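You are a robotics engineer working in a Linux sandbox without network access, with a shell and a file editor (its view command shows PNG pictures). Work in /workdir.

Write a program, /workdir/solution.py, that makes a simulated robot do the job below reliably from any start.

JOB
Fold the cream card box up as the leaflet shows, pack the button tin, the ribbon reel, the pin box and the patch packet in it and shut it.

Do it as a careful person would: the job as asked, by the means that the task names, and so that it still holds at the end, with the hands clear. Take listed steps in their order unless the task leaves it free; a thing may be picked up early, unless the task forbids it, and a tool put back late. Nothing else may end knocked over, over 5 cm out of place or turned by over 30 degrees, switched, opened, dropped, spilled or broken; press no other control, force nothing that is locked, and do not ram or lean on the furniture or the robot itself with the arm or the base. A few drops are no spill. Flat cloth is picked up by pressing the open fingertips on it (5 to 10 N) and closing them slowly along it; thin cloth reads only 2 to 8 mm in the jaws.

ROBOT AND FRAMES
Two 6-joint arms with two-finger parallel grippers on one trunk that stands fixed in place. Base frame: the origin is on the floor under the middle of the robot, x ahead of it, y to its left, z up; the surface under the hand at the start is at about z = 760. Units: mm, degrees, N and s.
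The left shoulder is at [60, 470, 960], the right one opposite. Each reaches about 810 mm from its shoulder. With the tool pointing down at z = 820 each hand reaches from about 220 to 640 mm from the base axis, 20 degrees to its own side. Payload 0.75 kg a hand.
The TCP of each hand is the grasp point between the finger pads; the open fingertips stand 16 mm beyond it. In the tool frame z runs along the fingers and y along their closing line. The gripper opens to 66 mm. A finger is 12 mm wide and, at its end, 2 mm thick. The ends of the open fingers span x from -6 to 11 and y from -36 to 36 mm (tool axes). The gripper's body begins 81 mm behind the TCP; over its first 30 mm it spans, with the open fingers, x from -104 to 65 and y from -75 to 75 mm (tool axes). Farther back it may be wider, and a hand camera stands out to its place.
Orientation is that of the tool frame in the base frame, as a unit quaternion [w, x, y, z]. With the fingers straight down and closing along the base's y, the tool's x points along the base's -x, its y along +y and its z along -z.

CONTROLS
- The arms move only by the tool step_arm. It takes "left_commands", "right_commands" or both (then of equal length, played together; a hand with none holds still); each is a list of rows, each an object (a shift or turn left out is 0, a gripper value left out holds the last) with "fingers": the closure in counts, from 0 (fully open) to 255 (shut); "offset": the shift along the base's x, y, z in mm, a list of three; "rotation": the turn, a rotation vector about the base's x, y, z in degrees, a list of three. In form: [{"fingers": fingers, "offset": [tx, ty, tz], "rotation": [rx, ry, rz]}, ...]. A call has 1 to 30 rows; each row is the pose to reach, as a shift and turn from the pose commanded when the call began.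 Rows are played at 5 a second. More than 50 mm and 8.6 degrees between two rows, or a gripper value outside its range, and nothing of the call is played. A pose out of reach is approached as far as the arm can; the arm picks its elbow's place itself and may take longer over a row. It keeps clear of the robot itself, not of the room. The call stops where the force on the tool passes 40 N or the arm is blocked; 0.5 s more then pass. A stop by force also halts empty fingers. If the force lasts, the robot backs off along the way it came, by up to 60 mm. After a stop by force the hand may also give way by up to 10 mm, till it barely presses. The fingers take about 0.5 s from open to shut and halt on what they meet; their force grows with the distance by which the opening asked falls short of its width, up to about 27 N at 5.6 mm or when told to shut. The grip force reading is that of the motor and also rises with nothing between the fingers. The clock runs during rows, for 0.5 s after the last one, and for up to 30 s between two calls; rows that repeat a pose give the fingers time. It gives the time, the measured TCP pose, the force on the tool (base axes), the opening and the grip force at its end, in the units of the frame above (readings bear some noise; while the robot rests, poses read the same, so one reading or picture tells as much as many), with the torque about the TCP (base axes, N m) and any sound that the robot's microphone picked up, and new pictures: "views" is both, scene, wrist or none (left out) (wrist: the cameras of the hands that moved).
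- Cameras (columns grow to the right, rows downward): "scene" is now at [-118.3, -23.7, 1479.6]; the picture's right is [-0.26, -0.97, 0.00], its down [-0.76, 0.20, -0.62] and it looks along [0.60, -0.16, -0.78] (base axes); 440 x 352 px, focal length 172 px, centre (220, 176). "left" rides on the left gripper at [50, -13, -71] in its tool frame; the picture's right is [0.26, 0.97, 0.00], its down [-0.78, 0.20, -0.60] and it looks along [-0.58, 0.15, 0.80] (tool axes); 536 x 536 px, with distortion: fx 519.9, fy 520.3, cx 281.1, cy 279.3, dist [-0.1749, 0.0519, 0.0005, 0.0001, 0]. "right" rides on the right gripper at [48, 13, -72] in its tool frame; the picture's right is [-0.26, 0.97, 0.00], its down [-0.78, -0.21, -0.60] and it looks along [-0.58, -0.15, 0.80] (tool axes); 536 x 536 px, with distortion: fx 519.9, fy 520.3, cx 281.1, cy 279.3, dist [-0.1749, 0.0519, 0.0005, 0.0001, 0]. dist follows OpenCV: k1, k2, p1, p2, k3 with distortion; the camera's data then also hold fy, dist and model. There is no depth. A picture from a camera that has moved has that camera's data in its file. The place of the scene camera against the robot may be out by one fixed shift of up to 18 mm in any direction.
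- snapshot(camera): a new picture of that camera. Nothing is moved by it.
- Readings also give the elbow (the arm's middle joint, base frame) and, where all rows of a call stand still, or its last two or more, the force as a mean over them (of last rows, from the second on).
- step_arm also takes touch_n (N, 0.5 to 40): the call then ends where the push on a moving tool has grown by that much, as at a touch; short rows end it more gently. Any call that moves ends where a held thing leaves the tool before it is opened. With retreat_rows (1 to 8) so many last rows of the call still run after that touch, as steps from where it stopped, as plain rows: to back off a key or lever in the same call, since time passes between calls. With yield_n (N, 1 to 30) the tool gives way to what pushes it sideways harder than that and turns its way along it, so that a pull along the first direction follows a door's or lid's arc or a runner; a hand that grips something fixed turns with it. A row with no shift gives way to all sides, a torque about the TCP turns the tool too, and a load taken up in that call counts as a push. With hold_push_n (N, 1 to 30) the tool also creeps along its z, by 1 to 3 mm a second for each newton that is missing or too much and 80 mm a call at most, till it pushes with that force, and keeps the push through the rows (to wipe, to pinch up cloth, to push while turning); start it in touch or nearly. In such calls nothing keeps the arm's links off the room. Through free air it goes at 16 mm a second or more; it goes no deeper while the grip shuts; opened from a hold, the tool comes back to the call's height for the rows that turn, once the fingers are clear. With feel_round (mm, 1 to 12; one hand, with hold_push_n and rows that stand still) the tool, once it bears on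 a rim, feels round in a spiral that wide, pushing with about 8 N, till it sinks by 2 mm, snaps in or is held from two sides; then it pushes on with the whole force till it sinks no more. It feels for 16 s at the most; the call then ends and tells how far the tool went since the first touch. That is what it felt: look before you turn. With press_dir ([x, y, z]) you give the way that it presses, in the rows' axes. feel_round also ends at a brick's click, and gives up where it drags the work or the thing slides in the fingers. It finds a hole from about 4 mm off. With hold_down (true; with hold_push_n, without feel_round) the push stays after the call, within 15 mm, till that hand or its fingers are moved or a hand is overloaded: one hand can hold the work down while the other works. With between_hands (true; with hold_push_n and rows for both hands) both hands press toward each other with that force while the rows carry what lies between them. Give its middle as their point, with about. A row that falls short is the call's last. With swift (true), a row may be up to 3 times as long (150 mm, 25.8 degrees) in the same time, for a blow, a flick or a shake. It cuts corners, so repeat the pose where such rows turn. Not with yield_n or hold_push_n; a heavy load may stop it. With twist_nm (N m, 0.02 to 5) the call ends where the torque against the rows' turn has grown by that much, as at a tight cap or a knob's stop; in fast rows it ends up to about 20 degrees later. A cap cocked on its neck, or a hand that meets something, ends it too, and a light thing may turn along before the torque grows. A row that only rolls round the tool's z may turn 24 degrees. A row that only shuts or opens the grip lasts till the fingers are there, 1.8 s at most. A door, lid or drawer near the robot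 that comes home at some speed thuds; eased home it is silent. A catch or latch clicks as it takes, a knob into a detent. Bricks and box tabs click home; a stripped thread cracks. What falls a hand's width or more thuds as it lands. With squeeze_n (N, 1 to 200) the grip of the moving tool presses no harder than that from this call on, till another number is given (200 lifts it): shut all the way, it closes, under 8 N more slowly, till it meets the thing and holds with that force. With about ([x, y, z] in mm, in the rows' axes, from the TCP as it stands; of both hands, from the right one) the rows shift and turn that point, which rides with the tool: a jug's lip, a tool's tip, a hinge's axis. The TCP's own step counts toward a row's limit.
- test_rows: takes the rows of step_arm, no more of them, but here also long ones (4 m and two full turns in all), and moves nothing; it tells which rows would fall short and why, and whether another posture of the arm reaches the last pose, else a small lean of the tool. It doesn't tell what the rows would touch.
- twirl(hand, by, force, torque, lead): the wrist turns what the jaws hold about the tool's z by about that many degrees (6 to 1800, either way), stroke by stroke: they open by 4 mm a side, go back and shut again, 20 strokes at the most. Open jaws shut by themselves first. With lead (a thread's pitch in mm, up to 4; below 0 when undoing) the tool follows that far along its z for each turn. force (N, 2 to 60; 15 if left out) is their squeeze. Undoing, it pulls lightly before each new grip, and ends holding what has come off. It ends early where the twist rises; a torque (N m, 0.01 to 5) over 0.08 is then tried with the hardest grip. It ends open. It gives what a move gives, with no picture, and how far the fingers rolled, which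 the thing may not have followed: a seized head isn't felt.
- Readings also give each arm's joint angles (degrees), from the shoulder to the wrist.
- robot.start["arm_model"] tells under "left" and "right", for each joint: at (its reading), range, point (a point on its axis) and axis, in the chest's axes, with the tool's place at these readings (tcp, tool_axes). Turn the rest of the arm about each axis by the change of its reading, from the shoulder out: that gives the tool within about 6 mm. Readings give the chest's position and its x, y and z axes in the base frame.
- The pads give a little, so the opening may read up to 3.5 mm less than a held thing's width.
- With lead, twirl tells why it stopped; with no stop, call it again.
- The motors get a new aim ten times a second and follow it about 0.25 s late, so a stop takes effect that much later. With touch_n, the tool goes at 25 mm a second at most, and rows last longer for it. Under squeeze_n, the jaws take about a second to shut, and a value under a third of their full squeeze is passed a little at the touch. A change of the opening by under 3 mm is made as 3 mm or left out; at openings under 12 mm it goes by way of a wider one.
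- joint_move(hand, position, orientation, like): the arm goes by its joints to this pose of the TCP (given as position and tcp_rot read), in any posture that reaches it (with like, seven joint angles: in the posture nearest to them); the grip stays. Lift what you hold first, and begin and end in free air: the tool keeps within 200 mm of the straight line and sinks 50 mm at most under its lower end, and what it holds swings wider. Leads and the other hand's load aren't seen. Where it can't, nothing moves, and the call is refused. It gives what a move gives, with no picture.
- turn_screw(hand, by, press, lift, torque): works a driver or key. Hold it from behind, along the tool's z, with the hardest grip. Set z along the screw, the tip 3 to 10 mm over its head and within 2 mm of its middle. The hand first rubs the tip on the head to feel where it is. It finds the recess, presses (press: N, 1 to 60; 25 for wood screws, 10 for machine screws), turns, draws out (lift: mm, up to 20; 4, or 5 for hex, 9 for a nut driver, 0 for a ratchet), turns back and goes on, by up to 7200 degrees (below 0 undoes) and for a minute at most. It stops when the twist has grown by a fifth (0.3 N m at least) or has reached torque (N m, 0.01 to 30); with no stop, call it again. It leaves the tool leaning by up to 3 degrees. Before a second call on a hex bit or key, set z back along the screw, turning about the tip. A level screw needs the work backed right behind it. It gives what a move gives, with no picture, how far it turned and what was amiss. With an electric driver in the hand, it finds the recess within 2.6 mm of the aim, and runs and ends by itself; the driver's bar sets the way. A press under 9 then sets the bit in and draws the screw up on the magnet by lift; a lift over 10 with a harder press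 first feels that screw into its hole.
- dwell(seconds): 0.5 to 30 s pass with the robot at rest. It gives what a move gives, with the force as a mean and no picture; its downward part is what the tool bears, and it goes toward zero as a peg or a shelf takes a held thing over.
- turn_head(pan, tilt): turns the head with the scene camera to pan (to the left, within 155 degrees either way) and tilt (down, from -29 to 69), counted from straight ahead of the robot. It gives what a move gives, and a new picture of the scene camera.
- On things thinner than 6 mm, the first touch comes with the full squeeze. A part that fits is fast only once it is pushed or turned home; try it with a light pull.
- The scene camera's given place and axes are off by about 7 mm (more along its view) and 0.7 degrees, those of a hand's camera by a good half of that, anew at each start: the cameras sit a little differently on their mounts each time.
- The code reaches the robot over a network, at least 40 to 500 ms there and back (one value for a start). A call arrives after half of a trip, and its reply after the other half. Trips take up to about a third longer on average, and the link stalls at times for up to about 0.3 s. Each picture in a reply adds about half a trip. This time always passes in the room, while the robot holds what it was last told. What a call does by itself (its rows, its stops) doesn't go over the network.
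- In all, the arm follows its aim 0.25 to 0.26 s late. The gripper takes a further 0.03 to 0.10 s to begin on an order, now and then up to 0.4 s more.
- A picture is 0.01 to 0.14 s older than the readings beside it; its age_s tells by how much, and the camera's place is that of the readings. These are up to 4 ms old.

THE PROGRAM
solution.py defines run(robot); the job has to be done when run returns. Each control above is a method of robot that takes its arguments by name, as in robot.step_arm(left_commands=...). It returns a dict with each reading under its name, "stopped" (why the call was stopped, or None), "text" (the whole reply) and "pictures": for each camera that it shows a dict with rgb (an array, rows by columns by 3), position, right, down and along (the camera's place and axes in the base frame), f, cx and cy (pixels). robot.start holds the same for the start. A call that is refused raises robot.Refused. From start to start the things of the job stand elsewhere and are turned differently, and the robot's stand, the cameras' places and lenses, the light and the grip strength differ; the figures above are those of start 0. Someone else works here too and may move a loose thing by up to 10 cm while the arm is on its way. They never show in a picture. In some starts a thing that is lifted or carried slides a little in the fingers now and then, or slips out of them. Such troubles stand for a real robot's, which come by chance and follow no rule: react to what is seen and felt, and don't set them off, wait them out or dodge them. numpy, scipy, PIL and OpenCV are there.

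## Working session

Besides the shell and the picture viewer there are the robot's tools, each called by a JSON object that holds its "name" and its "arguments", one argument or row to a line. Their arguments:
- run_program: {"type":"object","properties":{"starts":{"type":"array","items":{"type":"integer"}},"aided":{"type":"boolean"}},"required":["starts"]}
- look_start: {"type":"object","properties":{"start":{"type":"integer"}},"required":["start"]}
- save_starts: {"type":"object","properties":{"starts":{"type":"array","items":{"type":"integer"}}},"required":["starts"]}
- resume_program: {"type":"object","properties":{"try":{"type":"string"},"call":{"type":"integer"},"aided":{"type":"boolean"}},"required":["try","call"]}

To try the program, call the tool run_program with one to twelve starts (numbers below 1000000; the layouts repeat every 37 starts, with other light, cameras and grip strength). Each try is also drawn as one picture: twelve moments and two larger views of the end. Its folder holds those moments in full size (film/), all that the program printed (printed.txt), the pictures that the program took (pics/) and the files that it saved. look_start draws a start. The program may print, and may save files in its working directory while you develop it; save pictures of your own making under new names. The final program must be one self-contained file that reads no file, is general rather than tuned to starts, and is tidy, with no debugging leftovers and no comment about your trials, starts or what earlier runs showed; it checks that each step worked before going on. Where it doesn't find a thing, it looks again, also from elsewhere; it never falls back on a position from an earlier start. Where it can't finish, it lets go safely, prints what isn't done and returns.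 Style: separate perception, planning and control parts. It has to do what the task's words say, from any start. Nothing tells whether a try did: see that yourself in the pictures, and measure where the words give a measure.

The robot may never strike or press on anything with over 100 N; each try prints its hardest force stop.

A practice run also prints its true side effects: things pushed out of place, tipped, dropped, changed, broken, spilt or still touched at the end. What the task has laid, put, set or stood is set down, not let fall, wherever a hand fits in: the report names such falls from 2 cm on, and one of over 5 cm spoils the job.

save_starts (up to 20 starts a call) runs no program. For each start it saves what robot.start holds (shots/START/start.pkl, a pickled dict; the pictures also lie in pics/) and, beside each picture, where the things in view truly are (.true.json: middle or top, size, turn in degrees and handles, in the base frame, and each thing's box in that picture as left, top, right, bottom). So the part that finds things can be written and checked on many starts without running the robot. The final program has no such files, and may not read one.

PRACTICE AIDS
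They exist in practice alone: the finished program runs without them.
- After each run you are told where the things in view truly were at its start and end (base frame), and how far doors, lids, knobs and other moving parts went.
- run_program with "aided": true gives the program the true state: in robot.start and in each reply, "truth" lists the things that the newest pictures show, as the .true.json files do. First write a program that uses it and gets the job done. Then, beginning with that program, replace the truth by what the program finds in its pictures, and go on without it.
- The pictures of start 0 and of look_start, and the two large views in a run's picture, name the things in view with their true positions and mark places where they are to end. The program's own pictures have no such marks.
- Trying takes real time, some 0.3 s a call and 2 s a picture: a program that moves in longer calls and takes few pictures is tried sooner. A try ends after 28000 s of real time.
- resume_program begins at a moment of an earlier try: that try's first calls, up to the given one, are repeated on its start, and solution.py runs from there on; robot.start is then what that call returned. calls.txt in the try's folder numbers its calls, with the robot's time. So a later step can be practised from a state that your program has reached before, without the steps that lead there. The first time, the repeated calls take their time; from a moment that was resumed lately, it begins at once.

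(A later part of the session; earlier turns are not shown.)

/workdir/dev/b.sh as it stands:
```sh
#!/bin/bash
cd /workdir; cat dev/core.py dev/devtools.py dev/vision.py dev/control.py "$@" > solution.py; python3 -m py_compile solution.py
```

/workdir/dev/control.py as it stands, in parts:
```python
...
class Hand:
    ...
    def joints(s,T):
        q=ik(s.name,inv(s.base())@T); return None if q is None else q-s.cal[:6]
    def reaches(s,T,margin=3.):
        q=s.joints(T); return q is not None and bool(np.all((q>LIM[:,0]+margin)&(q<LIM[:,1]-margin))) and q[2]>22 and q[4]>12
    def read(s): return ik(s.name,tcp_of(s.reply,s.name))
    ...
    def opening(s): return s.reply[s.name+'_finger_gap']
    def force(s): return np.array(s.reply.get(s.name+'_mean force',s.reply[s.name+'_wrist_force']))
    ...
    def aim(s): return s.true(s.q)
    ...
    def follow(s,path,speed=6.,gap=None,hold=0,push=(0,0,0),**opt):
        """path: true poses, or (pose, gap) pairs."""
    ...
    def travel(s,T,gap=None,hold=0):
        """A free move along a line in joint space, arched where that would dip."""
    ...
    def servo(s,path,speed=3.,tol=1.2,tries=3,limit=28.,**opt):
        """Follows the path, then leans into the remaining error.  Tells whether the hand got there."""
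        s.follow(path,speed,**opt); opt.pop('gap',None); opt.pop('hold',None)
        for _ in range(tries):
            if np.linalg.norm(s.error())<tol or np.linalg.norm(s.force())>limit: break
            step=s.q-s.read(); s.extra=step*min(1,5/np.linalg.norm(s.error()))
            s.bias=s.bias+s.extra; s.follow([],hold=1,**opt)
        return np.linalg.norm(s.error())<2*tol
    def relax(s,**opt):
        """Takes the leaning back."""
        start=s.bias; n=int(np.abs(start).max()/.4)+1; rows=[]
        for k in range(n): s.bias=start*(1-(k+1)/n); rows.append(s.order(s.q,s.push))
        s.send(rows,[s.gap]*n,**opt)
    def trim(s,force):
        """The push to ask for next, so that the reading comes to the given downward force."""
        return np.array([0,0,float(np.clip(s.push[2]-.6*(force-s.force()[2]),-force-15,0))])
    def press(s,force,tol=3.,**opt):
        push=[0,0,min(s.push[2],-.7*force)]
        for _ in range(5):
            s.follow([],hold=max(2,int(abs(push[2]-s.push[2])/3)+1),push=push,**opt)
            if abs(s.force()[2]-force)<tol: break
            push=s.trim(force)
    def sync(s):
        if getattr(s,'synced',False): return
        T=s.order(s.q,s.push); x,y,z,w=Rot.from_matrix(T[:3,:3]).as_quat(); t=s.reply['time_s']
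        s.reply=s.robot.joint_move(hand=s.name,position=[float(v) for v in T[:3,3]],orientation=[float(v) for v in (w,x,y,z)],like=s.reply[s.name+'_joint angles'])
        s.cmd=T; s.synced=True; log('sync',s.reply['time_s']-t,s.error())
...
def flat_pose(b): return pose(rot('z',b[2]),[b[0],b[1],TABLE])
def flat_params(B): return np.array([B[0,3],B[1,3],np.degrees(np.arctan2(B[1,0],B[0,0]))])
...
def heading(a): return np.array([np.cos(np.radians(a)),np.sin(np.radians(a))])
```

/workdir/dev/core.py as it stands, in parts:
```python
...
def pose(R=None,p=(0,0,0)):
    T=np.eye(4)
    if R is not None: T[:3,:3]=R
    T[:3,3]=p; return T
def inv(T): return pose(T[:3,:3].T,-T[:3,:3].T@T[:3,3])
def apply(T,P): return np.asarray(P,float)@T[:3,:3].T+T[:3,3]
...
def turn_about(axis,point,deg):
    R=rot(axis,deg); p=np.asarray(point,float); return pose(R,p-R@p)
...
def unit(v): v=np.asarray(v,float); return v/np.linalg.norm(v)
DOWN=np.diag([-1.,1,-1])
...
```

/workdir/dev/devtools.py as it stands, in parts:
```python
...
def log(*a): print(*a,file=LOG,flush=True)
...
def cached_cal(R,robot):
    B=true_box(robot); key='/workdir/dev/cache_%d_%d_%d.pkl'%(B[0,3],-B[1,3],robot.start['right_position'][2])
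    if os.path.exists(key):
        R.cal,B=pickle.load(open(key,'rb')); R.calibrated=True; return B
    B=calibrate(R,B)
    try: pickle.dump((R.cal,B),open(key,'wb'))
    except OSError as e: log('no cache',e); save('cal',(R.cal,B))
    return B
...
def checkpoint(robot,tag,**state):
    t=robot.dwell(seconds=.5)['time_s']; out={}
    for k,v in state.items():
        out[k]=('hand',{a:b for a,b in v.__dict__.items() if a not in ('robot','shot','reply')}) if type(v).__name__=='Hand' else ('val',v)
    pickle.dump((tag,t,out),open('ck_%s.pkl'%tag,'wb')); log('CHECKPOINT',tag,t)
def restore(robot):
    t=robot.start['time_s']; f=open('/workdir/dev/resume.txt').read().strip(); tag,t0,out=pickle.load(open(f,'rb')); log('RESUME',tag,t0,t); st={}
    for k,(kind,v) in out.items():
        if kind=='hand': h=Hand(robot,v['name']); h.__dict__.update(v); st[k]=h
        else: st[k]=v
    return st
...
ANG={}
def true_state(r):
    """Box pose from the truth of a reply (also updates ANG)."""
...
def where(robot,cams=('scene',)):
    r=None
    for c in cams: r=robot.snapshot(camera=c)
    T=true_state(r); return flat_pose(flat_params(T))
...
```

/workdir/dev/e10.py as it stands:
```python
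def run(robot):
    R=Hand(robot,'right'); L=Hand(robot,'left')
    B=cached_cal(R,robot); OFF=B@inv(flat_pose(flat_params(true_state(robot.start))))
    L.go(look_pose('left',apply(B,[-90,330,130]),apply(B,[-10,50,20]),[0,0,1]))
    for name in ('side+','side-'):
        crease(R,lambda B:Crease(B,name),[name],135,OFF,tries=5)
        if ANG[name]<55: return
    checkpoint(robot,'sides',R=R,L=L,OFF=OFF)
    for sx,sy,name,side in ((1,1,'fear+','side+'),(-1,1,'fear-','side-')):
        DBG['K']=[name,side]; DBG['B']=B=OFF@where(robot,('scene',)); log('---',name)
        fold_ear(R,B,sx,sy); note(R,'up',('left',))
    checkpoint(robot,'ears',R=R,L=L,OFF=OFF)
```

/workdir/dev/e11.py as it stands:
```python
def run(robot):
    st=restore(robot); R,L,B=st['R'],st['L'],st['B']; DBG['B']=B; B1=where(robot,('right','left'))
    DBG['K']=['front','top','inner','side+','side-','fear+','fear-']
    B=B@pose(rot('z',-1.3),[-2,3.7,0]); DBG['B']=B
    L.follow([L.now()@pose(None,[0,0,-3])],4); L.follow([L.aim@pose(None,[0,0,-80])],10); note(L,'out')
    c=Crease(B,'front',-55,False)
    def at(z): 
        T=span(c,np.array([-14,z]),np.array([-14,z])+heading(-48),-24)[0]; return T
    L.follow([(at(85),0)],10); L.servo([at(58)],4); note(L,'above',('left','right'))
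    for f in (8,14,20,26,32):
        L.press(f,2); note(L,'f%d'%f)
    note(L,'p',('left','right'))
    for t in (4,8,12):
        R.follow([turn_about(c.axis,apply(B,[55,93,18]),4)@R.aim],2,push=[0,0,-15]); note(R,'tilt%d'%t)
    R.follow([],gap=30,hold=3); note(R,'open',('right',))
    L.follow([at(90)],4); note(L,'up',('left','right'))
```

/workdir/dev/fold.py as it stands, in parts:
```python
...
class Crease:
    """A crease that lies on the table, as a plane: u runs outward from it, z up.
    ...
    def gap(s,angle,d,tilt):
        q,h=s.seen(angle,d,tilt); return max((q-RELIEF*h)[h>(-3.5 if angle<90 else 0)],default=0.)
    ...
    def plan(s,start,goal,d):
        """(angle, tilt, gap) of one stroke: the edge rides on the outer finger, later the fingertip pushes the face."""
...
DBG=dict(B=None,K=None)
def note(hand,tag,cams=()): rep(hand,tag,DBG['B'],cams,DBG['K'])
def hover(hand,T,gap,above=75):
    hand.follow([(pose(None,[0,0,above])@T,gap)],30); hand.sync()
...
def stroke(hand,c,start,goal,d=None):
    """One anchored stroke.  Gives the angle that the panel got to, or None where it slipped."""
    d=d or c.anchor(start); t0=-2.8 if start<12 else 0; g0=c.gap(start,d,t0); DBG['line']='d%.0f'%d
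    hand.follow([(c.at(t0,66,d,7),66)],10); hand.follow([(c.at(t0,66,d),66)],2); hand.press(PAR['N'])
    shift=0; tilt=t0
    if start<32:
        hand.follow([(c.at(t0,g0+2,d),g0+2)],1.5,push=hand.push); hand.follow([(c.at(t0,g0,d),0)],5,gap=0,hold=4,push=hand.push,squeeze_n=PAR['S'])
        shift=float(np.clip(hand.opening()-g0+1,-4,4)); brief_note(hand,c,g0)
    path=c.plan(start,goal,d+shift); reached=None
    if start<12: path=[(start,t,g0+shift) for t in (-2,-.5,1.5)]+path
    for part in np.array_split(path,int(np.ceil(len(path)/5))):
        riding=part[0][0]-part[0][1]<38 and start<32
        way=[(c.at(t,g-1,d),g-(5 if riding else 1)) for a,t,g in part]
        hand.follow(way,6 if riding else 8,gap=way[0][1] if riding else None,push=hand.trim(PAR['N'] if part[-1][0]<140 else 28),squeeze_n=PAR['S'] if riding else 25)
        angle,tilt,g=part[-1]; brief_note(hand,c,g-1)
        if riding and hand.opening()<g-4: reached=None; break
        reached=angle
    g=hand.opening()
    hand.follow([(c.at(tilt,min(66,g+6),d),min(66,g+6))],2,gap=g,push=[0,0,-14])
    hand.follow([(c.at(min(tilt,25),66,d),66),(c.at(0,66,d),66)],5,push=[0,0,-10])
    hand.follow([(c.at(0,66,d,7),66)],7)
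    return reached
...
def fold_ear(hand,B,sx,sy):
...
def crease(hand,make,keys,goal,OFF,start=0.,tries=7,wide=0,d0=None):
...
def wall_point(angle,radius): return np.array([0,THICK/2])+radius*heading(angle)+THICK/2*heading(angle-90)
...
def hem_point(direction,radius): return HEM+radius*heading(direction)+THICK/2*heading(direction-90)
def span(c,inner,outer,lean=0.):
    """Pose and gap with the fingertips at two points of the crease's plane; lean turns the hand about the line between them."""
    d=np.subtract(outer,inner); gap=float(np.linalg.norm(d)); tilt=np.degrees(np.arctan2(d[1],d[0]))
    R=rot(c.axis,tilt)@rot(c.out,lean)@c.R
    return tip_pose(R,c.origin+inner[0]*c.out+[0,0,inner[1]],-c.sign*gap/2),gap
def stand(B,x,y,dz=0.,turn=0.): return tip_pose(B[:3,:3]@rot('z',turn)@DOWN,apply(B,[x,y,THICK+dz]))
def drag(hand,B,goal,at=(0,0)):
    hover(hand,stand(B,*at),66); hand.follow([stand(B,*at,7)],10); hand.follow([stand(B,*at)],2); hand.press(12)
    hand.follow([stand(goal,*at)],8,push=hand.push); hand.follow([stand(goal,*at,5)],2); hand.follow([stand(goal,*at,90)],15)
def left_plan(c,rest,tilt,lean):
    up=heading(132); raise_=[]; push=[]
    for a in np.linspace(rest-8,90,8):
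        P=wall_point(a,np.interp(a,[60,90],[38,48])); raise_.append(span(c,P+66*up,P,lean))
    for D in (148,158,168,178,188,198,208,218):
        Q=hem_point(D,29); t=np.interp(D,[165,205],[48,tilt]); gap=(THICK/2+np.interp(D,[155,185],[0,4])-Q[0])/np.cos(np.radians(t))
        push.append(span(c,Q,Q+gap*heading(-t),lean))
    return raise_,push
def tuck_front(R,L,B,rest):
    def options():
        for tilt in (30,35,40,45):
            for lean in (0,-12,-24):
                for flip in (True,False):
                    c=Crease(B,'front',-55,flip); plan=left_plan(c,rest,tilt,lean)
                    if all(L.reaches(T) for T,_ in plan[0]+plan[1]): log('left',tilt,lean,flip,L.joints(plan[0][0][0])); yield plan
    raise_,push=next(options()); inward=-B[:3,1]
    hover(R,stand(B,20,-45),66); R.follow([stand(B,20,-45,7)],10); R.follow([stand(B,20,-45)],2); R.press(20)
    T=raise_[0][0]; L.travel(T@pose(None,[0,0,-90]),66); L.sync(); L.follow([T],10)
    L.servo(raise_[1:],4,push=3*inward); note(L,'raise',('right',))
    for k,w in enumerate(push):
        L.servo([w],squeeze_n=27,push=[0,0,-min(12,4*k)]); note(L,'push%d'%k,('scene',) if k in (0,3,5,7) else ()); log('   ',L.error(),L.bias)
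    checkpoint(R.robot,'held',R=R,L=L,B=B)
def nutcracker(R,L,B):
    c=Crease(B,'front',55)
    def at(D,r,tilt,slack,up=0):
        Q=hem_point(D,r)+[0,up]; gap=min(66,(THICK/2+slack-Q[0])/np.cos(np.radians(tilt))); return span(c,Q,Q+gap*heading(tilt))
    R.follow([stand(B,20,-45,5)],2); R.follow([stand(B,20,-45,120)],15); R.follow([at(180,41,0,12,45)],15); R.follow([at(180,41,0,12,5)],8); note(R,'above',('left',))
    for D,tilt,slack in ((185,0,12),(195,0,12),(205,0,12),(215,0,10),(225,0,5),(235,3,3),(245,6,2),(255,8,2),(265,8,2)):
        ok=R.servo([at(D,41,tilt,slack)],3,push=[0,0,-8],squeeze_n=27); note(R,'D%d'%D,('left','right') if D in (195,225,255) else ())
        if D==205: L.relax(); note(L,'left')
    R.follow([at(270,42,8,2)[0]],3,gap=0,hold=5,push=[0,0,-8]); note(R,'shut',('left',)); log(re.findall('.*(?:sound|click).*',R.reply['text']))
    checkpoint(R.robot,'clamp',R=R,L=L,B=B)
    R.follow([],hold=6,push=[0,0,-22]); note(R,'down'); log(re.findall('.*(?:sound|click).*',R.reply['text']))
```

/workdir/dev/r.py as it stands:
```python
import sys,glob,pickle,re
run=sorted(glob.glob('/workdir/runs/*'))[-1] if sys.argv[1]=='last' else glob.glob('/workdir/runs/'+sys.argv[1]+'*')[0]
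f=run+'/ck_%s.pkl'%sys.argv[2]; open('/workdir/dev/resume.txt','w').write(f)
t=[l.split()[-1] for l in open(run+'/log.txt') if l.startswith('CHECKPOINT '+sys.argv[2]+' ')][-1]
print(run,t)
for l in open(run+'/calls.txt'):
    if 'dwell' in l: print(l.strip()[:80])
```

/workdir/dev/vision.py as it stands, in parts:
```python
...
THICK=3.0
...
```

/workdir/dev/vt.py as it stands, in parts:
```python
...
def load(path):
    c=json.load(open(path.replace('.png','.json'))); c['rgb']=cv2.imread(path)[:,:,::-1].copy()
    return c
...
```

```bash
cd /workdir && python3 - <<'E'
s=open('dev/fold.py').read()
s=s.replace("hand.opening()<g-4","hand.opening()<g-7")
a=s.index('def drag('); 
s=s[:a]+'''def drag(hand,B,goal,at=(0,0)):
    hover(hand,stand(B,*at),66); hand.follow([stand(B,*at,7)],10); hand.follow([stand(B,*at)],2); hand.press(12)
    way=goal[:3,3]-B[:3,3]; hand.servo([stand(goal,*at)],8,tol=2.5,push=hand.push+4*unit(way)); hand.relax()
    hand.follow([stand(goal,*at,5)],2); hand.follow([stand(goal,*at,110)],15)
def hold_side(hand,B,name):
    c=Crease(B,name,25 if name=='side+' else -25); d=22; log('hold at',apply(inv(B),c.origin))
    hover(hand,c.at(0,66,d),66,85); hand.follow([c.at(0,66,d,7)],10); hand.follow([c.at(0,66,d)],2); hand.press(20)
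    g=c.gap(80,d,20); hand.follow([(c.at(20,56,d),56),(c.at(20,g,d),g)],5,push=hand.push,squeeze_n=8)
    g=c.gap(92,d,20); hand.follow([(c.at(20,g,d),g-3)],2,hold=2,push=hand.trim(20),squeeze_n=8); note(hand,'hold')
    return c,d
def release_side(hand,c,d):
    g=hand.opening(); hand.follow([(c.at(20,g+12,d),g+12)],2,gap=g,push=[0,0,-14])
    hand.follow([(c.at(0,66,d),66)],5,push=[0,0,-10]); hand.follow([c.at(0,66,d,7)],7); hand.follow([c.at(0,66,d,95)],15); note(hand,'released')
def left_plan(c,rest,tilt,lean):
    up=heading(132); raise_=[]; push=[]
    for a in np.linspace(rest-10,90,8):
        P=wall_point(a,np.interp(a,[55,90],[36,47])); raise_.append(span(c,P+66*up,P,lean))
    for D in (150,160,170,180,190,200,210,220,230):
        Q=hem_point(D,30); t=np.interp(D,[165,215],[48,tilt]); gap=(THICK/2+np.interp(D,[155,185],[0,2])-Q[0])/np.cos(np.radians(t))
        push.append(span(c,Q,Q+gap*heading(-t),lean))
    return raise_,push
def left_options(L,B,rest):
    for tilt in (32,36,40,45):
        for lean in (0,12,-12,24,-24):
            for flip in (True,False):
                c=Crease(B,'front',-55,flip); plan=left_plan(c,rest,tilt,lean); way=[T for T,_ in plan[0]+plan[1]]
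                if all(L.reaches(T) and L.joints(T)[4]>24 for T in way): log('left',tilt,lean,flip,L.joints(way[0])); yield c,lean,plan
def tuck_front(R,L,B,rest):
    c,lean,(raise_,push)=next(left_options(L,B,rest)); inward=-B[:3,1]
    held=hold_side(R,B,'side+')
    T=raise_[0][0]; L.travel(T@pose(None,[0,0,-90]),66); L.sync(); L.follow([T],10)
    L.servo(raise_[1:],4,push=3*inward,limit=16); note(L,'raise',('right','left'))
    for w in push[:4]:
        L.servo([w],squeeze_n=27,limit=7,tries=1,push=[0,0,-3]); note(L,'lay')
        if L.force()[2]>7 and w is not push[0]: break
    checkpoint(R.robot,'laid',R=R,L=L,B=B)
    release_side(R,*held); held=hold_side(R,B,'side-'); note(L,'both',('scene','left'))
    for w in push[3:]:
        L.servo([w],squeeze_n=27,limit=20,tries=2,push=[0,0,-6]); note(L,'push')
    release_side(R,*held)
    checkpoint(R.robot,'held',R=R,L=L,B=B,lean=lean,flip=c.sign<0)
    clamp_hem(R,L,B,c,lean)
def clamp_hem(R,L,B,left,lean):
    c=Crease(B,'front',55)
    def at(u,z,tilt,gap): Q=np.array([u,z]); return span(c,Q,Q+gap*heading(tilt))
    R.follow([at(-48,100,0,62)],15); R.servo([at(-48,24,0,62)],8); note(R,'astride',('right',))
    R.follow([at(-30,22,0,34),at(-20,20,2,22)],3,squeeze_n=20); note(R,'closing')
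    R.servo([at(-8,18,5,9.5)[0]],3,gap=0,hold=4,squeeze_n=14); note(R,'shut')
    L.relax(); L.follow([L.aim@pose(None,[0,0,-85])],8); note(L,'out')
    def top(z): Q=np.array([-14,z]); return span(left,Q,Q+heading(-48),lean)[0]
    L.follow([(top(85),0)],10); L.servo([top(62)],4); L.follow([top(56)],2)
    for f in (10,18,26,32):
        L.press(f,2); note(L,'f%d'%f)
        if ANG['top']>80: break
    for t in (4,8):
        if ANG['top']>80: break
        R.follow([turn_about(c.axis,apply(B,[55,93,18]),4)@R.aim],2,push=[0,0,-10]); note(R,'tilt%d'%t)
    L.relax(); L.follow([top(95)],5); R.relax(); R.follow([],gap=30,hold=3); R.follow([pose(None,[0,0,100])@R.aim],10); note(R,'done',('right','scene'))
'''
open('dev/fold.py','w').write(s)
open('dev/e10.py','w').write('''def run(robot):
    R=Hand(robot,'right'); L=Hand(robot,'left')
    B=cached_cal(R,robot); OFF=B@inv(flat_pose(flat_params(true_state(robot.start))))
    L.cal=pickle.load(open('/workdir/dev/calL19.pkl','rb')); L.calibrated=True
    L.travel(pose(DOWN,[330,120,1020]))
    for name in ('side+','side-'):
        crease(R,lambda B:Crease(B,name),[name],135,OFF,tries=5)
    B=OFF@where(robot,('right','scene'))
    for sx,sy,name,side in ((1,-1,'bear+','side+'),(1,1,'fear+','side+'),(-1,1,'fear-','side-'),(-1,-1,'bear-','side-')):
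        DBG['K']=[name,side]; DBG['B']=B
        fold_ear(R,B,sx,sy); B1=OFF@where(robot,('right','scene')); log(name,DBG['line'],'=> rest',ANG[name],ANG[side],'moved',flat_params(B1)-flat_params(B)); B=B1
    checkpoint(robot,'ears',R=R,L=L,OFF=OFF)
    crease(R,lambda B:Crease(B,'top',links=[(6.7,.5,0),(49.1,.5,0)],top=50),['top','inner'],160,OFF)
    checkpoint(robot,'hem',R=R,L=L,OFF=OFF); s=ANG['top']+ANG['inner']
    crease(R,lambda B:Crease(B,'front',links=[(51.1,1,0),(6.7,0,10),(3,0,s-10)],top=50),['front'],80,OFF,wide=16,d0=5.5,tries=4)
    B=OFF@where(robot,('right','scene')); drag(R,B,flat_pose([375,-250,0])); DBG['K']=None; DBG['B']=B=OFF@where(robot,('right','scene')); log(flat_params(B)); note(R,'dragged')
    checkpoint(robot,'wall',R=R,L=L,OFF=OFF)
    DBG['K']=['front','top','inner','side+','side-','fear+','fear-']
    tuck_front(R,L,B,ANG['front'])
    checkpoint(robot,'latched',R=R,L=L,OFF=OFF)
''')
E
dev/b.sh dev/fold.py dev/e10.py
```

```text
(no output)
```

{"name": "run_program", "arguments": {
  "starts": [19],
  "aided": true
}}

```text
start 19: the program ran to its end; ended at 593 s after 394 calls; force stops 0; side effects: none; picture: runs/039_start19/film.png
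truly, at the start (base frame, mm): cream card box middle [395.0, -300.0, 761.0], turned 180.0 degrees; button tin middle [425.0, 136.0, 774.0], turned -106.0 degrees; cream card box inside top [395.0, -302.0, 763.0], turned 180.0 degrees; ribbon reel middle [319.0, 77.0, 774.0], turned -106.0 degrees; pin box middle [402.0, 53.0, 773.0], turned -106.0 degrees; patch packet middle [342.0, 160.0, 774.0], turned -106.0 degrees; cream card box left side middle [517.0, -300.0, 761.0], turned to -0.0 degrees (shut 90.0, open 0.0); cream card box front wall middle [395.0, -183.0, 761.0], turned to -0.0 degrees (shut 90.0, open 0.0); cream card box back wall middle [395.0, -418.0, 761.0], turned to -0.0 degrees (shut 90.0, open 0.0); cream card box left front ear middle [517.0, -183.0, 761.0], turned to -0.0 degrees (shut 90.0, open 0.0); cream card box wall top middle [395.0, -154.0, 761.0], turned to 0.0 degrees (shut 90.0, open 0.0); cream card box left back ear middle [517.0, -417.0, 761.0], turned to 0.0 degrees (shut 90.0, open 0.0); cream card box right side middle [273.0, -300.0, 761.0], turned to 0.0 degrees (shut 90.0, open 0.0); leaflet middle [673.0, -370.0, 893.0], turned -97.0 degrees; cream card box inner wall middle [395.0, -126.0, 761.0], turned to 0.0 degrees (shut 90.0, open 0.0); wooden tray middle [372.0, 107.0, 766.0], turned -106.0 degrees
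truly, at the end (base frame, mm): cream card box middle [395.0, -303.0, 762.0], turned -174.0 degrees; button tin middle [425.0, 136.0, 774.0], turned -106.0 degrees; cream card box inside top [395.0, -305.0, 763.0], turned -174.0 degrees; ribbon reel middle [319.0, 77.0, 774.0], turned -106.0 degrees; pin box middle [402.0, 53.0, 773.0], turned -106.0 degrees; patch packet middle [342.0, 160.0, 774.0], turned -106.0 degrees; cream card box right front ear middle [307.0, -216.0, 795.0], turned to 74.9 degrees (shut 90.0, open 0.0); cream card box inner wall middle [378.0, -133.0, 783.0], turned to -1.3 degrees (shut 90.0, open 0.0); cream card box wall top middle [380.0, -159.0, 771.0], turned to 19.2 degrees (shut 90.0, open 0.0); cream card box front wall middle [383.0, -187.0, 765.0], turned to 8.4 degrees (shut 90.0, open 0.0); cream card box left front ear middle [465.0, -194.0, 795.0], turned to 62.8 degrees (shut 90.0, open 0.0); cream card box right side middle [290.0, -314.0, 786.0], turned to 70.3 degrees (shut 90.0, open 0.0); cream card box left side middle [500.0, -293.0, 785.0], turned to 68.8 degrees (shut 90.0, open 0.0); cream card box left back ear middle [484.0, -391.0, 795.0], turned to 73.1 degrees (shut 90.0, open 0.0); cream card box right back ear middle [325.0, -408.0, 795.0], turned to 71.7 degrees (shut 90.0, open 0.0); wooden tray middle [372.0, 107.0, 766.0], turned -106.0 degrees
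truly, parts that move: cream card box left side turns from 90 (shut) to 0 (open) degrees: -0 at the start, -0 to 134.2 on the way, 68.8 at the end; cream card box front wall turns from 90 (shut) to 0 (open) degrees: -0 at the start, -0.6 to 58.9 on the way, 8.4 at the end; cream card box back wall turns from 90 (shut) to 0 (open) degrees: -0 at the start, -0.2 to -0 on the way, -0.1 at the end; cream card box left front ear turns from 90 (shut) to 0 (open) degrees: -0 at the start, -0.2 to 136.5 on the way, 62.8 at the end; cream card box wall top turns from 90 (shut) to 0 (open) degrees: 0 at the start, 0 to 131 on the way, 19.2 at the end; cream card box left back ear turns from 90 (shut) to 0 (open) degrees: 0 at the start, -0.1 to 73.7 on the way, 73.1 at the end; cream card box right side turns from 90 (shut) to 0 (open) degrees: 0 at the start, 0 to 132.6 on the way, 70.3 at the end; cream card box inner wall turns from 90 (shut) to 0 (open) degrees: 0 at the start, -3.3 to 14.9 on the way, -1.3 at the end
```

```bash
cd /workdir; cat $(ls -d runs/* | tail -1)/log.txt | cut -c1-230; tail -5 $(ls -d runs/* | tail -1)/printed.txt
```

```text
--- ['side+']
sync 0.9000000000000004 [ 0.4 -0.1 -2.1]
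d8 | 0 g-0.9 N24 P+5 | 14 g-0.9 N22 P+7 | 33 g-1.7 N22 P+7 | 52 g-2.8 N19 P+9 => got 50 rest 22.8 moved [-3.6 -1.7  0.1]
d16 | 23 g+1.0 N23 P+4 | 43 g-0.6 N22 P+1 | 63 g-1.1 N24 P-0 | 81 g-2.2 N17 P+7 => got 83 rest 39.0 moved [-3.9 -1.3  0.1]
d25 | 68 g-0.6 N23 P+3 | 91 g+0.4 N26 P-3 | 114 g-0.0 N21 P+3 | 134 g-1.0 N20 P+5 => got 135 rest 70.0 moved [-3.5 -1.3  0.3]
--- ['side-']
d8 | 0 g-4.0 N19 P+1 | 8 g-0.5 N22 P+3 | 28 g-1.2 N30 P+6 | 48 g-1.7 N26 P+6 => got 45 rest 19.6 moved [-0.6  0.3  0.4]
d15 | 20 g-0.1 N19 P-0 | 40 g-0.5 N22 P+1 | 59 g-0.6 N27 P+4 | 74 g-1.3 N28 P+3 => got 75 rest 35.8 moved [-0.8  0.   0.1]
d23 | 59 g+0.0 N20 P+4 | 85 g-0.9 N22 P+4 | 112 g-2.1 N24 P+5 | 133 g-1.4 N26 P+7 => got 135 rest 70.3 moved [0.  0.4 0.1]
bear+ flip 1 51 | -0/70 g66 N21 | -0/87 g66 N19 | -0/81 g66 N21 | -0/72 g49 N19 | -0/67 g23 N26 | -0/67 g11 N26 => rest 73.7 66.7 moved [ 0.4  1.  -0.2]
fear+ flip 0 87 | -0/67 g65 N23 | 23/86 g66 N22 | 49/80 g66 N19 | 79/72 g51 N21 | 115/66 g20 N24 | 136/66 g10 N24 => rest 71.2 66.0 moved [-0.3 -2.6 -0.1]
fear- flip 0 68 | -0/70 g64 N20 | 22/91 g64 N17 | 51/87 g64 N22 | 85/77 g51 N22 | 123/69 g24 N19 | 142/69 g14 N21 => rest 75.5 68.4 moved [-2.6 -3.   0.3]
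bear- flip 1 82 | -0/68 g64 N19 | -0/89 g65 N20 | -0/86 g66 N21 | -0/77 g48 N22 | -0/69 g18 N20 | -0/69 g12 N24 => rest 72.3 68.3 moved [-2.3  4.3 -0.1]
CHECKPOINT ears 239.7
--- ['top', 'inner']
d3 | 0 g-2.5 N24 P+2 | 13 g-0.8 N20 P+4 | 33 g-1.3 N25 P+2 | 51 g-2.1 N20 P+5 => got 50 rest 10.7 moved [-2.  -2.6  0.1]
d5 | 11 g-1.7 N23 P+4 | 24 g-0.8 N21 P+4 | 48 g-1.2 N24 P+5 | 65 g-2.7 N18 P+7 => got 66 rest 23.1 moved [-2.3 -3.8  0.3]
d11 | 23 g+0.8 N26 P+3 | 48 g-0.4 N24 P+1 | 66 g-2.5 N18 P+3 | 83 g-1.7 N22 P+4 => got 88 rest 35.8 moved [-2.6 -3.4  0.2]
d18 | 62 g-0.6 N21 P+3 | 88 g-1.4 N25 P-0 | 111 g-1.9 N23 P-0 | 132 g-2.3 N23 P+1 | 138 g+0.1 N26 P+3 => got 160 rest 73.2 moved [-2.   0.   0.2]
CHECKPOINT hem 344.1
--- ['front']
d6 | 0 g-3.7 N19 P+2 | 4 g-4.2 N20 P+3 | 6 g-4.5 N23 P+3 | 5 g-4.6 N22 P+2 => got 50 rest 0.0 moved [-2.2 -5.   0.3]
d6 | 0 g-11.0 N23 P+1 | 4 g-4.0 N22 P+1 | 6 g-4.5 N18 P+2 => got 30 rest 0.0 moved [-1.7 -4.3  0.4]
d6 | 0 g-6.2 N24 P+1 | 9 g-4.9 N19 P+3 | 8 g-5.8 N19 P+3 => got 30 rest 0.0 moved [-3.2 -4.8  0.4]
d6 | 0 g-7.6 N22 P+1 | 6 g-5.5 N19 P+2 | 7 g-4.2 N19 P+4 => got 30 rest 0.0 moved [-2.9 -5.1  0.5]
[ 376.  -263.7    1.4]
dragged [-2.7 -19.8 111.9] [-0.9 45.9 111.7] F [0.5 -0.5 -2.1] g65.7/0.0 (-5.1 3.4 0.0|-0.0 0.0 0.5) side+=66.0 front=0.5 fear+=70.8 top=71.4 bear+=73.2 side-=68.3 inner=1.4 fear-=75.0 bear-=71.9
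CHECKPOINT wall 442.8
left 40 12 True [-58.2  58.7  60.3 -60.   38.3 164.8]
hold at [ 96.5 -25.    0. ]
hold [106.1 -27.3 12.8] [76.0 -27.4 1.9] F [5.3 1.3 20.6] g32.0/6.8 (-4.7 3.5 -0.2|0.0 0.0 0.6) side+=92.1 fear+=70.7 top=71.4 side-=68.3 inner=1.4 fear-=75.0
sync 0.8999999999999773 [-1.4  1.7 -4.3]
raise [-47.3 95.0 46.6] [-47.0 50.7 95.7] F [0.7 -0.3 1.0] g66.1/0.1 (-9.9 -19.8 -0.1|0.1 0.0 7.1) side+=91.9 front=54.7 fear+=88.7 top=71.4 side-=68.3 inner=1.3 fear-=75.5
lay [-46.7 98.4 45.6] [-45.9 69.2 78.1] F [-1.4 3.9 6.7] g43.7/6.5 (-9.8 -19.8 -0.1|0.1 0.0 7.1) side+=91.9 front=38.9 fear+=88.7 top=88.9 side-=68.3 inner=-2.9 fear-=75.5
lay [-46.3 98.7 40.7] [-45.7 67.8 75.3] F [-6.9 13.3 10.0] g46.4/0.1 (-9.8 -19.8 -0.1|0.1 -0.0 7.1) side+=91.9 front=33.4 fear+=88.7 top=106.8 side-=68.9 fear-=84.5
CHECKPOINT laid 481.9
released [140.8 -27.0 97.5] [74.7 -26.7 97.8] F [0.3 0.4 -1.5] g66.1/0.0 (-5.7 -32.7 0.1|-0.1 -0.0 7.3) side+=70.4 front=22.2 fear+=71.2 top=74.0 side-=69.0 inner=0.4 fear-=75.5
hold at [-96.5 -25.    0. ]
hold [-77.9 -26.2 1.9] [-114.7 -26.7 15.9] F [-6.4 -3.8 26.5] g39.4/6.3 (-6.8 -33.0 -0.1|0.1 -0.1 7.4) side+=70.3 front=20.8 fear+=71.2 top=72.9 side-=87.2 inner=0.4 fear-=75.7
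both [-46.3 98.7 40.7] [-45.7 67.8 75.3] F [-6.9 13.3 10.0] g46.4/0.1 (-6.7 -33.1 -0.1|0.0 -0.1 7.4) side+=70.3 front=20.8 fear+=71.2 top=72.9 side-=87.3 inner=0.4 fear-=75.9
push [-45.1 105.9 12.6] [-44.6 70.0 47.2] F [-2.4 5.7 -0.4] g49.9/1.5 (-6.8 -33.1 -0.1|0.1 -0.1 7.4) side+=70.3 front=2.5 fear+=71.2 top=71.9 side-=91.6 inner=0.4 fear-=74.9
push [-44.9 103.2 13.3] [-44.7 68.1 46.0] F [0.4 4.9 -0.1] g47.9/2.4 (-6.7 -33.0 -0.2|0.0 -0.0 7.4) side+=70.3 front=3.4 fear+=71.2 top=86.6 side-=91.4 inner=0.4 fear-=74.9
push [-44.5 102.0 13.8] [-44.4 67.8 44.1] F [0.5 9.2 -0.6] g45.7/2.7 (-6.5 -33.3 -0.1|0.1 -0.0 7.3) side+=70.3 front=3.8 fear+=71.2 top=92.8 side-=91.3 inner=0.4 fear-=74.9
push [-44.4 101.2 14.6] [-44.0 68.5 42.2] F [-0.8 13.5 1.2] g42.8/3.8 (-6.3 -33.4 -0.0|0.0 -0.1 7.3) side+=70.3 front=4.7 fear+=71.2 top=97.1 side-=91.1 inner=0.4 fear-=74.9
STOP stopped in row 1 (left hand): the held thing left the tool; 
push [-65.5 88.7 21.4] [-66.1 59.9 46.1] F [2.2 -3.8 -0.8] g38.0/0.0 (11.7 -46.2 0.1|-0.0 -0.0 5.4) side+=70.1 front=14.3 fear+=71.0 top=72.0 side-=75.6 inner=-0.4 fear-=75.0
push [-60.6 92.2 15.4] [-60.8 67.1 36.7] F [4.7 -5.8 0.3] g32.9/0.2 (13.1 -47.9 0.2|-0.1 0.0 5.1) side+=70.1 front=11.5 fear+=71.0 top=70.1 side-=73.7 inner=-0.4 fear-=75.0
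released [-74.2 -22.8 106.5] [-138.1 -23.6 105.8] F [-0.4 -0.7 -2.3] g63.9/0.1 (15.4 -47.8 0.2|-0.0 -0.0 4.6) side+=70.1 front=11.9 fear+=71.0 top=69.9 side-=70.6 inner=-0.4 fear-=75.0
CHECKPOINT held 529.3
astride [55.1 41.7 24.1] [55.3 105.4 24.1] F [1.5 0.3 2.7] g63.7/0.1 (17.0 -46.2 2.9|-0.3 1.4 4.4) side+=70.0 front=3.6 fear+=70.9 top=50.1 side-=70.4 inner=-1.3 fear-=74.9
closing [52.5 72.8 18.6] [52.5 94.8 19.4] F [2.0 0.4 0.2] g22.1/0.1 (15.9 -42.3 0.2|-0.1 -0.0 4.5) side+=69.8 front=11.7 fear+=64.3 top=56.1 side-=70.4 inner=-1.3 fear-=74.9
shut [55.5 86.1 17.8] [55.5 86.1 17.8] F [1.2 -0.5 -1.4] g0.0/18.9 (17.7 -42.8 0.1|-0.0 0.0 4.1) side+=69.1 front=12.0 fear+=63.9 top=56.4 side-=70.3 inner=-1.3 fear-=74.9
out [-32.4 142.1 96.9] [-32.5 117.5 118.7] F [3.4 -6.0 -2.3] g32.9/0.1 (18.6 -43.0 0.1|-0.1 0.0 4.0) side+=69.0 front=16.4 fear+=63.9 top=59.0 side-=70.3 inner=-1.2 fear-=74.9
f10 [-63.1 96.5 8.7] [-63.1 96.5 8.7] F [0.8 -0.4 2.8] g0.0/2.9 (18.4 -42.8 0.2|-0.1 -0.0 4.0) side+=69.0 fear+=63.9 top=25.7 side-=70.3 inner=-3.3 fear-=74.9
f18 [-63.3 98.4 4.9] [-63.3 98.4 4.9] F [2.8 -4.8 9.8] g0.0/2.8 (18.3 -42.7 0.3|-0.0 -0.0 4.0) side+=69.0 fear+=63.9 top=0.9 side-=70.3 inner=-0.9 fear-=74.9
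f26 [-63.5 99.0 4.6] [-63.5 99.0 4.6] F [1.2 -2.1 17.3] g0.0/3.2 (18.1 -42.4 0.2|-0.1 -0.0 4.0) side+=69.0 fear+=63.9 side-=70.3 fear-=74.9
f32 [-63.5 99.1 4.5] [-63.5 99.1 4.5] F [3.6 -6.8 20.3] g0.0/2.9 (18.1 -42.5 0.2|-0.1 -0.0 4.0) side+=69.0 fear+=63.9 side-=70.3 fear-=74.9
tilt4 [54.1 87.2 15.7] [54.1 87.2 15.7] F [0.4 1.4 0.6] g0.0/17.8 (18.1 -42.5 0.2|-0.1 -0.0 4.0) side+=69.0 fear+=63.9 side-=70.3 fear-=74.9
tilt8 [51.5 85.4 7.9] [51.5 85.4 7.9] F [2.3 2.0 0.0] g0.0/18.7 (18.1 -42.5 0.2|-0.1 -0.0 4.0) side+=69.1 fear+=63.8 side-=70.3 fear-=74.9
done [57.6 73.3 122.9] [57.4 102.7 129.5] F [0.3 0.1 -1.5] g30.1/0.1 (17.6 -40.0 0.1|-0.0 0.0 4.3) side+=68.8 front=8.4 fear+=62.8 top=19.2 side-=70.3 inner=-1.3 fear-=74.9
CHECKPOINT latched 592.8
```

```bash
cd /workdir && python3 - <<'E'
s=open('dev/fold.py').read()
s=s.replace("held=hold_side(R,B,'side+')\n    T=","held=hold_side(R,B,'side-')\n    T=").replace("release_side(R,*held); held=hold_side(R,B,'side-')","release_side(R,*held); held=hold_side(R,B,'side+')")
s=s.replace("c=Crease(B,'front',-55,flip)","c=Crease(B,'front',-68,flip)")
s=s.replace("""        L.servo([w],squeeze_n=27,limit=7,tries=1,push=[0,0,-3]); note(L,'lay')
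        if L.force()[2]>7 and w is not push[0]: break""","""        L.servo([w],squeeze_n=27,limit=12,tries=2,push=[0,0,-3 if w is push[0] else -8]); note(L,'lay')
        if L.force()[2]>12 and w is not push[0]: break""")
open('dev/fold.py','w').write(s)
open('dev/e11.py','w').write('''def run(robot):
    st=restore(robot); R,L,OFF=st['R'],st['L'],st['OFF']; where(robot,('right','scene'))
    crease(R,lambda B:Crease(B,'inner',top=50),['top','inner'],50,OFF,d0=2.5,tries=3); log(ANG['top'],ANG['inner'])
    if ANG['top']>5: return
    crease(R,lambda B:Crease(B,'top',links=[(6.7,.15,0),(49.1,.85,0)],top=50),['top','inner'],158,OFF,start=ANG['top']+ANG['inner']); log(ANG['top'],ANG['inner'])
    checkpoint(robot,'hem',R=R,L=L,OFF=OFF); s=ANG['top']+ANG['inner']
    crease(R,lambda B:Crease(B,'front',links=[(51.1,1,0),(6.7,0,10),(3,0,s-10)],top=50),['front'],80,OFF,wide=16,d0=5.5,tries=3)
    if ANG['front']<25: return
    B=OFF@where(robot,('right','scene')); drag(R,B,flat_pose([375,-240,0])); DBG['K']=None; DBG['B']=B=OFF@where(robot,('right','scene')); log(flat_params(B)); note(R,'dragged')
    checkpoint(robot,'wall',R=R,L=L,OFF=OFF)
    DBG['K']=['front','top','inner','side+','side-','fear+','fear-']
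    tuck_front(R,L,B,ANG['front'])
    checkpoint(robot,'latched',R=R,L=L,OFF=OFF)
''')
E
dev/b.sh dev/fold.py dev/e11.py; python3 dev/r.py 039 ears | head -3
```

```text
/workdir/runs/039_start19 239.7
151 239.7 s dwell
216 344.1 s dwell
```

{"name": "resume_program", "arguments": {
  "try": "039_start19",
  "call": 151,
  "aided": true
}}

```text
start 19: the program ran to its end; ended at 593 s after 246 calls; force stops 2, the hardest at 40 N; side effects: kit front is still touched; kit right front ear is still touched; kit inner is still touched; picture: runs/040_start19/film.png
truly, at the start (base frame, mm): cream card box middle [395.0, -300.0, 761.0], turned 180.0 degrees; button tin middle [425.0, 136.0, 774.0], turned -106.0 degrees; cream card box inside top [395.0, -302.0, 763.0], turned 180.0 degrees; ribbon reel middle [319.0, 77.0, 774.0], turned -106.0 degrees; pin box middle [402.0, 53.0, 773.0], turned -106.0 degrees; patch packet middle [342.0, 160.0, 774.0], turned -106.0 degrees; cream card box left side middle [517.0, -300.0, 761.0], turned to -0.0 degrees (shut 90.0, open 0.0); cream card box front wall middle [395.0, -183.0, 761.0], turned to -0.0 degrees (shut 90.0, open 0.0); cream card box back wall middle [395.0, -418.0, 761.0], turned to -0.0 degrees (shut 90.0, open 0.0); cream card box left front ear middle [517.0, -183.0, 761.0], turned to -0.0 degrees (shut 90.0, open 0.0); cream card box wall top middle [395.0, -154.0, 761.0], turned to 0.0 degrees (shut 90.0, open 0.0); cream card box left back ear middle [517.0, -417.0, 761.0], turned to 0.0 degrees (shut 90.0, open 0.0); cream card box right side middle [273.0, -300.0, 761.0], turned to 0.0 degrees (shut 90.0, open 0.0); leaflet middle [673.0, -370.0, 893.0], turned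 -97.0 degrees; cream card box inner wall middle [395.0, -126.0, 761.0], turned to 0.0 degrees (shut 90.0, open 0.0); wooden tray middle [372.0, 107.0, 766.0], turned -106.0 degrees
truly, at the end (base frame, mm): cream card box middle [360.0, -264.0, 826.0], turned 177.0 degrees; button tin middle [425.0, 136.0, 774.0], turned -106.0 degrees; cream card box inside top [361.0, -264.0, 828.0], turned 177.0 degrees; ribbon reel middle [319.0, 77.0, 774.0], turned -106.0 degrees; pin box middle [402.0, 53.0, 773.0], turned -106.0 degrees; patch packet middle [342.0, 160.0, 774.0], turned -106.0 degrees; cream card box right front ear middle [273.0, -165.0, 808.0], turned to 85.8 degrees (shut 90.0, open 0.0); cream card box wall top middle [364.0, -154.0, 809.0], turned to 1.0 degrees (shut 90.0, open 0.0); cream card box front wall middle [361.0, -174.0, 788.0], turned to 84.5 degrees (shut 90.0, open 0.0); cream card box inner wall middle [367.0, -139.0, 833.0], turned to 12.2 degrees (shut 90.0, open 0.0); cream card box right side middle [250.0, -246.0, 852.0], turned to 50.6 degrees (shut 90.0, open 0.0); cream card box left front ear middle [449.0, -174.0, 792.0], turned to 86.2 degrees (shut 90.0, open 0.0); cream card box left side middle [473.0, -256.0, 833.0], turned to 54.8 degrees (shut 90.0, open 0.0); cream card box left back ear middle [454.0, -321.0, 907.0], turned to 72.8 degrees (shut 90.0, open 0.0); cream card box right back ear middle [275.0, -313.0, 923.0], turned to 71.5 degrees (shut 90.0, open 0.0); cream card box back wall middle [363.0, -357.0, 898.0], turned to -3.0 degrees (shut 90.0, open 0.0)
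truly, parts that move: cream card box left side turns from 90 (shut) to 0 (open) degrees: -0 at the start, -0 to 134.2 on the way, 54.8 at the end; cream card box front wall turns from 90 (shut) to 0 (open) degrees: -0 at the start, -0.1 to 84.5 on the way, 84.5 at the end; cream card box back wall turns from 90 (shut) to 0 (open) degrees: -0 at the start, -3.1 to -0 on the way, -3 at the end; cream card box left front ear turns from 90 (shut) to 0 (open) degrees: -0 at the start, -0.2 to 136.5 on the way, 86.2 at the end; cream card box wall top turns from 90 (shut) to 0 (open) degrees: 0 at the start, -0.1 to 21.8 on the way, 1 at the end; cream card box left back ear turns from 90 (shut) to 0 (open) degrees: 0 at the start, -0.1 to 140.8 on the way, 72.8 at the end; cream card box right side turns from 90 (shut) to 0 (open) degrees: 0 at the start, 0 to 132.6 on the way, 50.6 at the end; cream card box inner wall turns from 90 (shut) to 0 (open) degrees: 0 at the start, 0 to 143.1 on the way, 12.2 at the end
```

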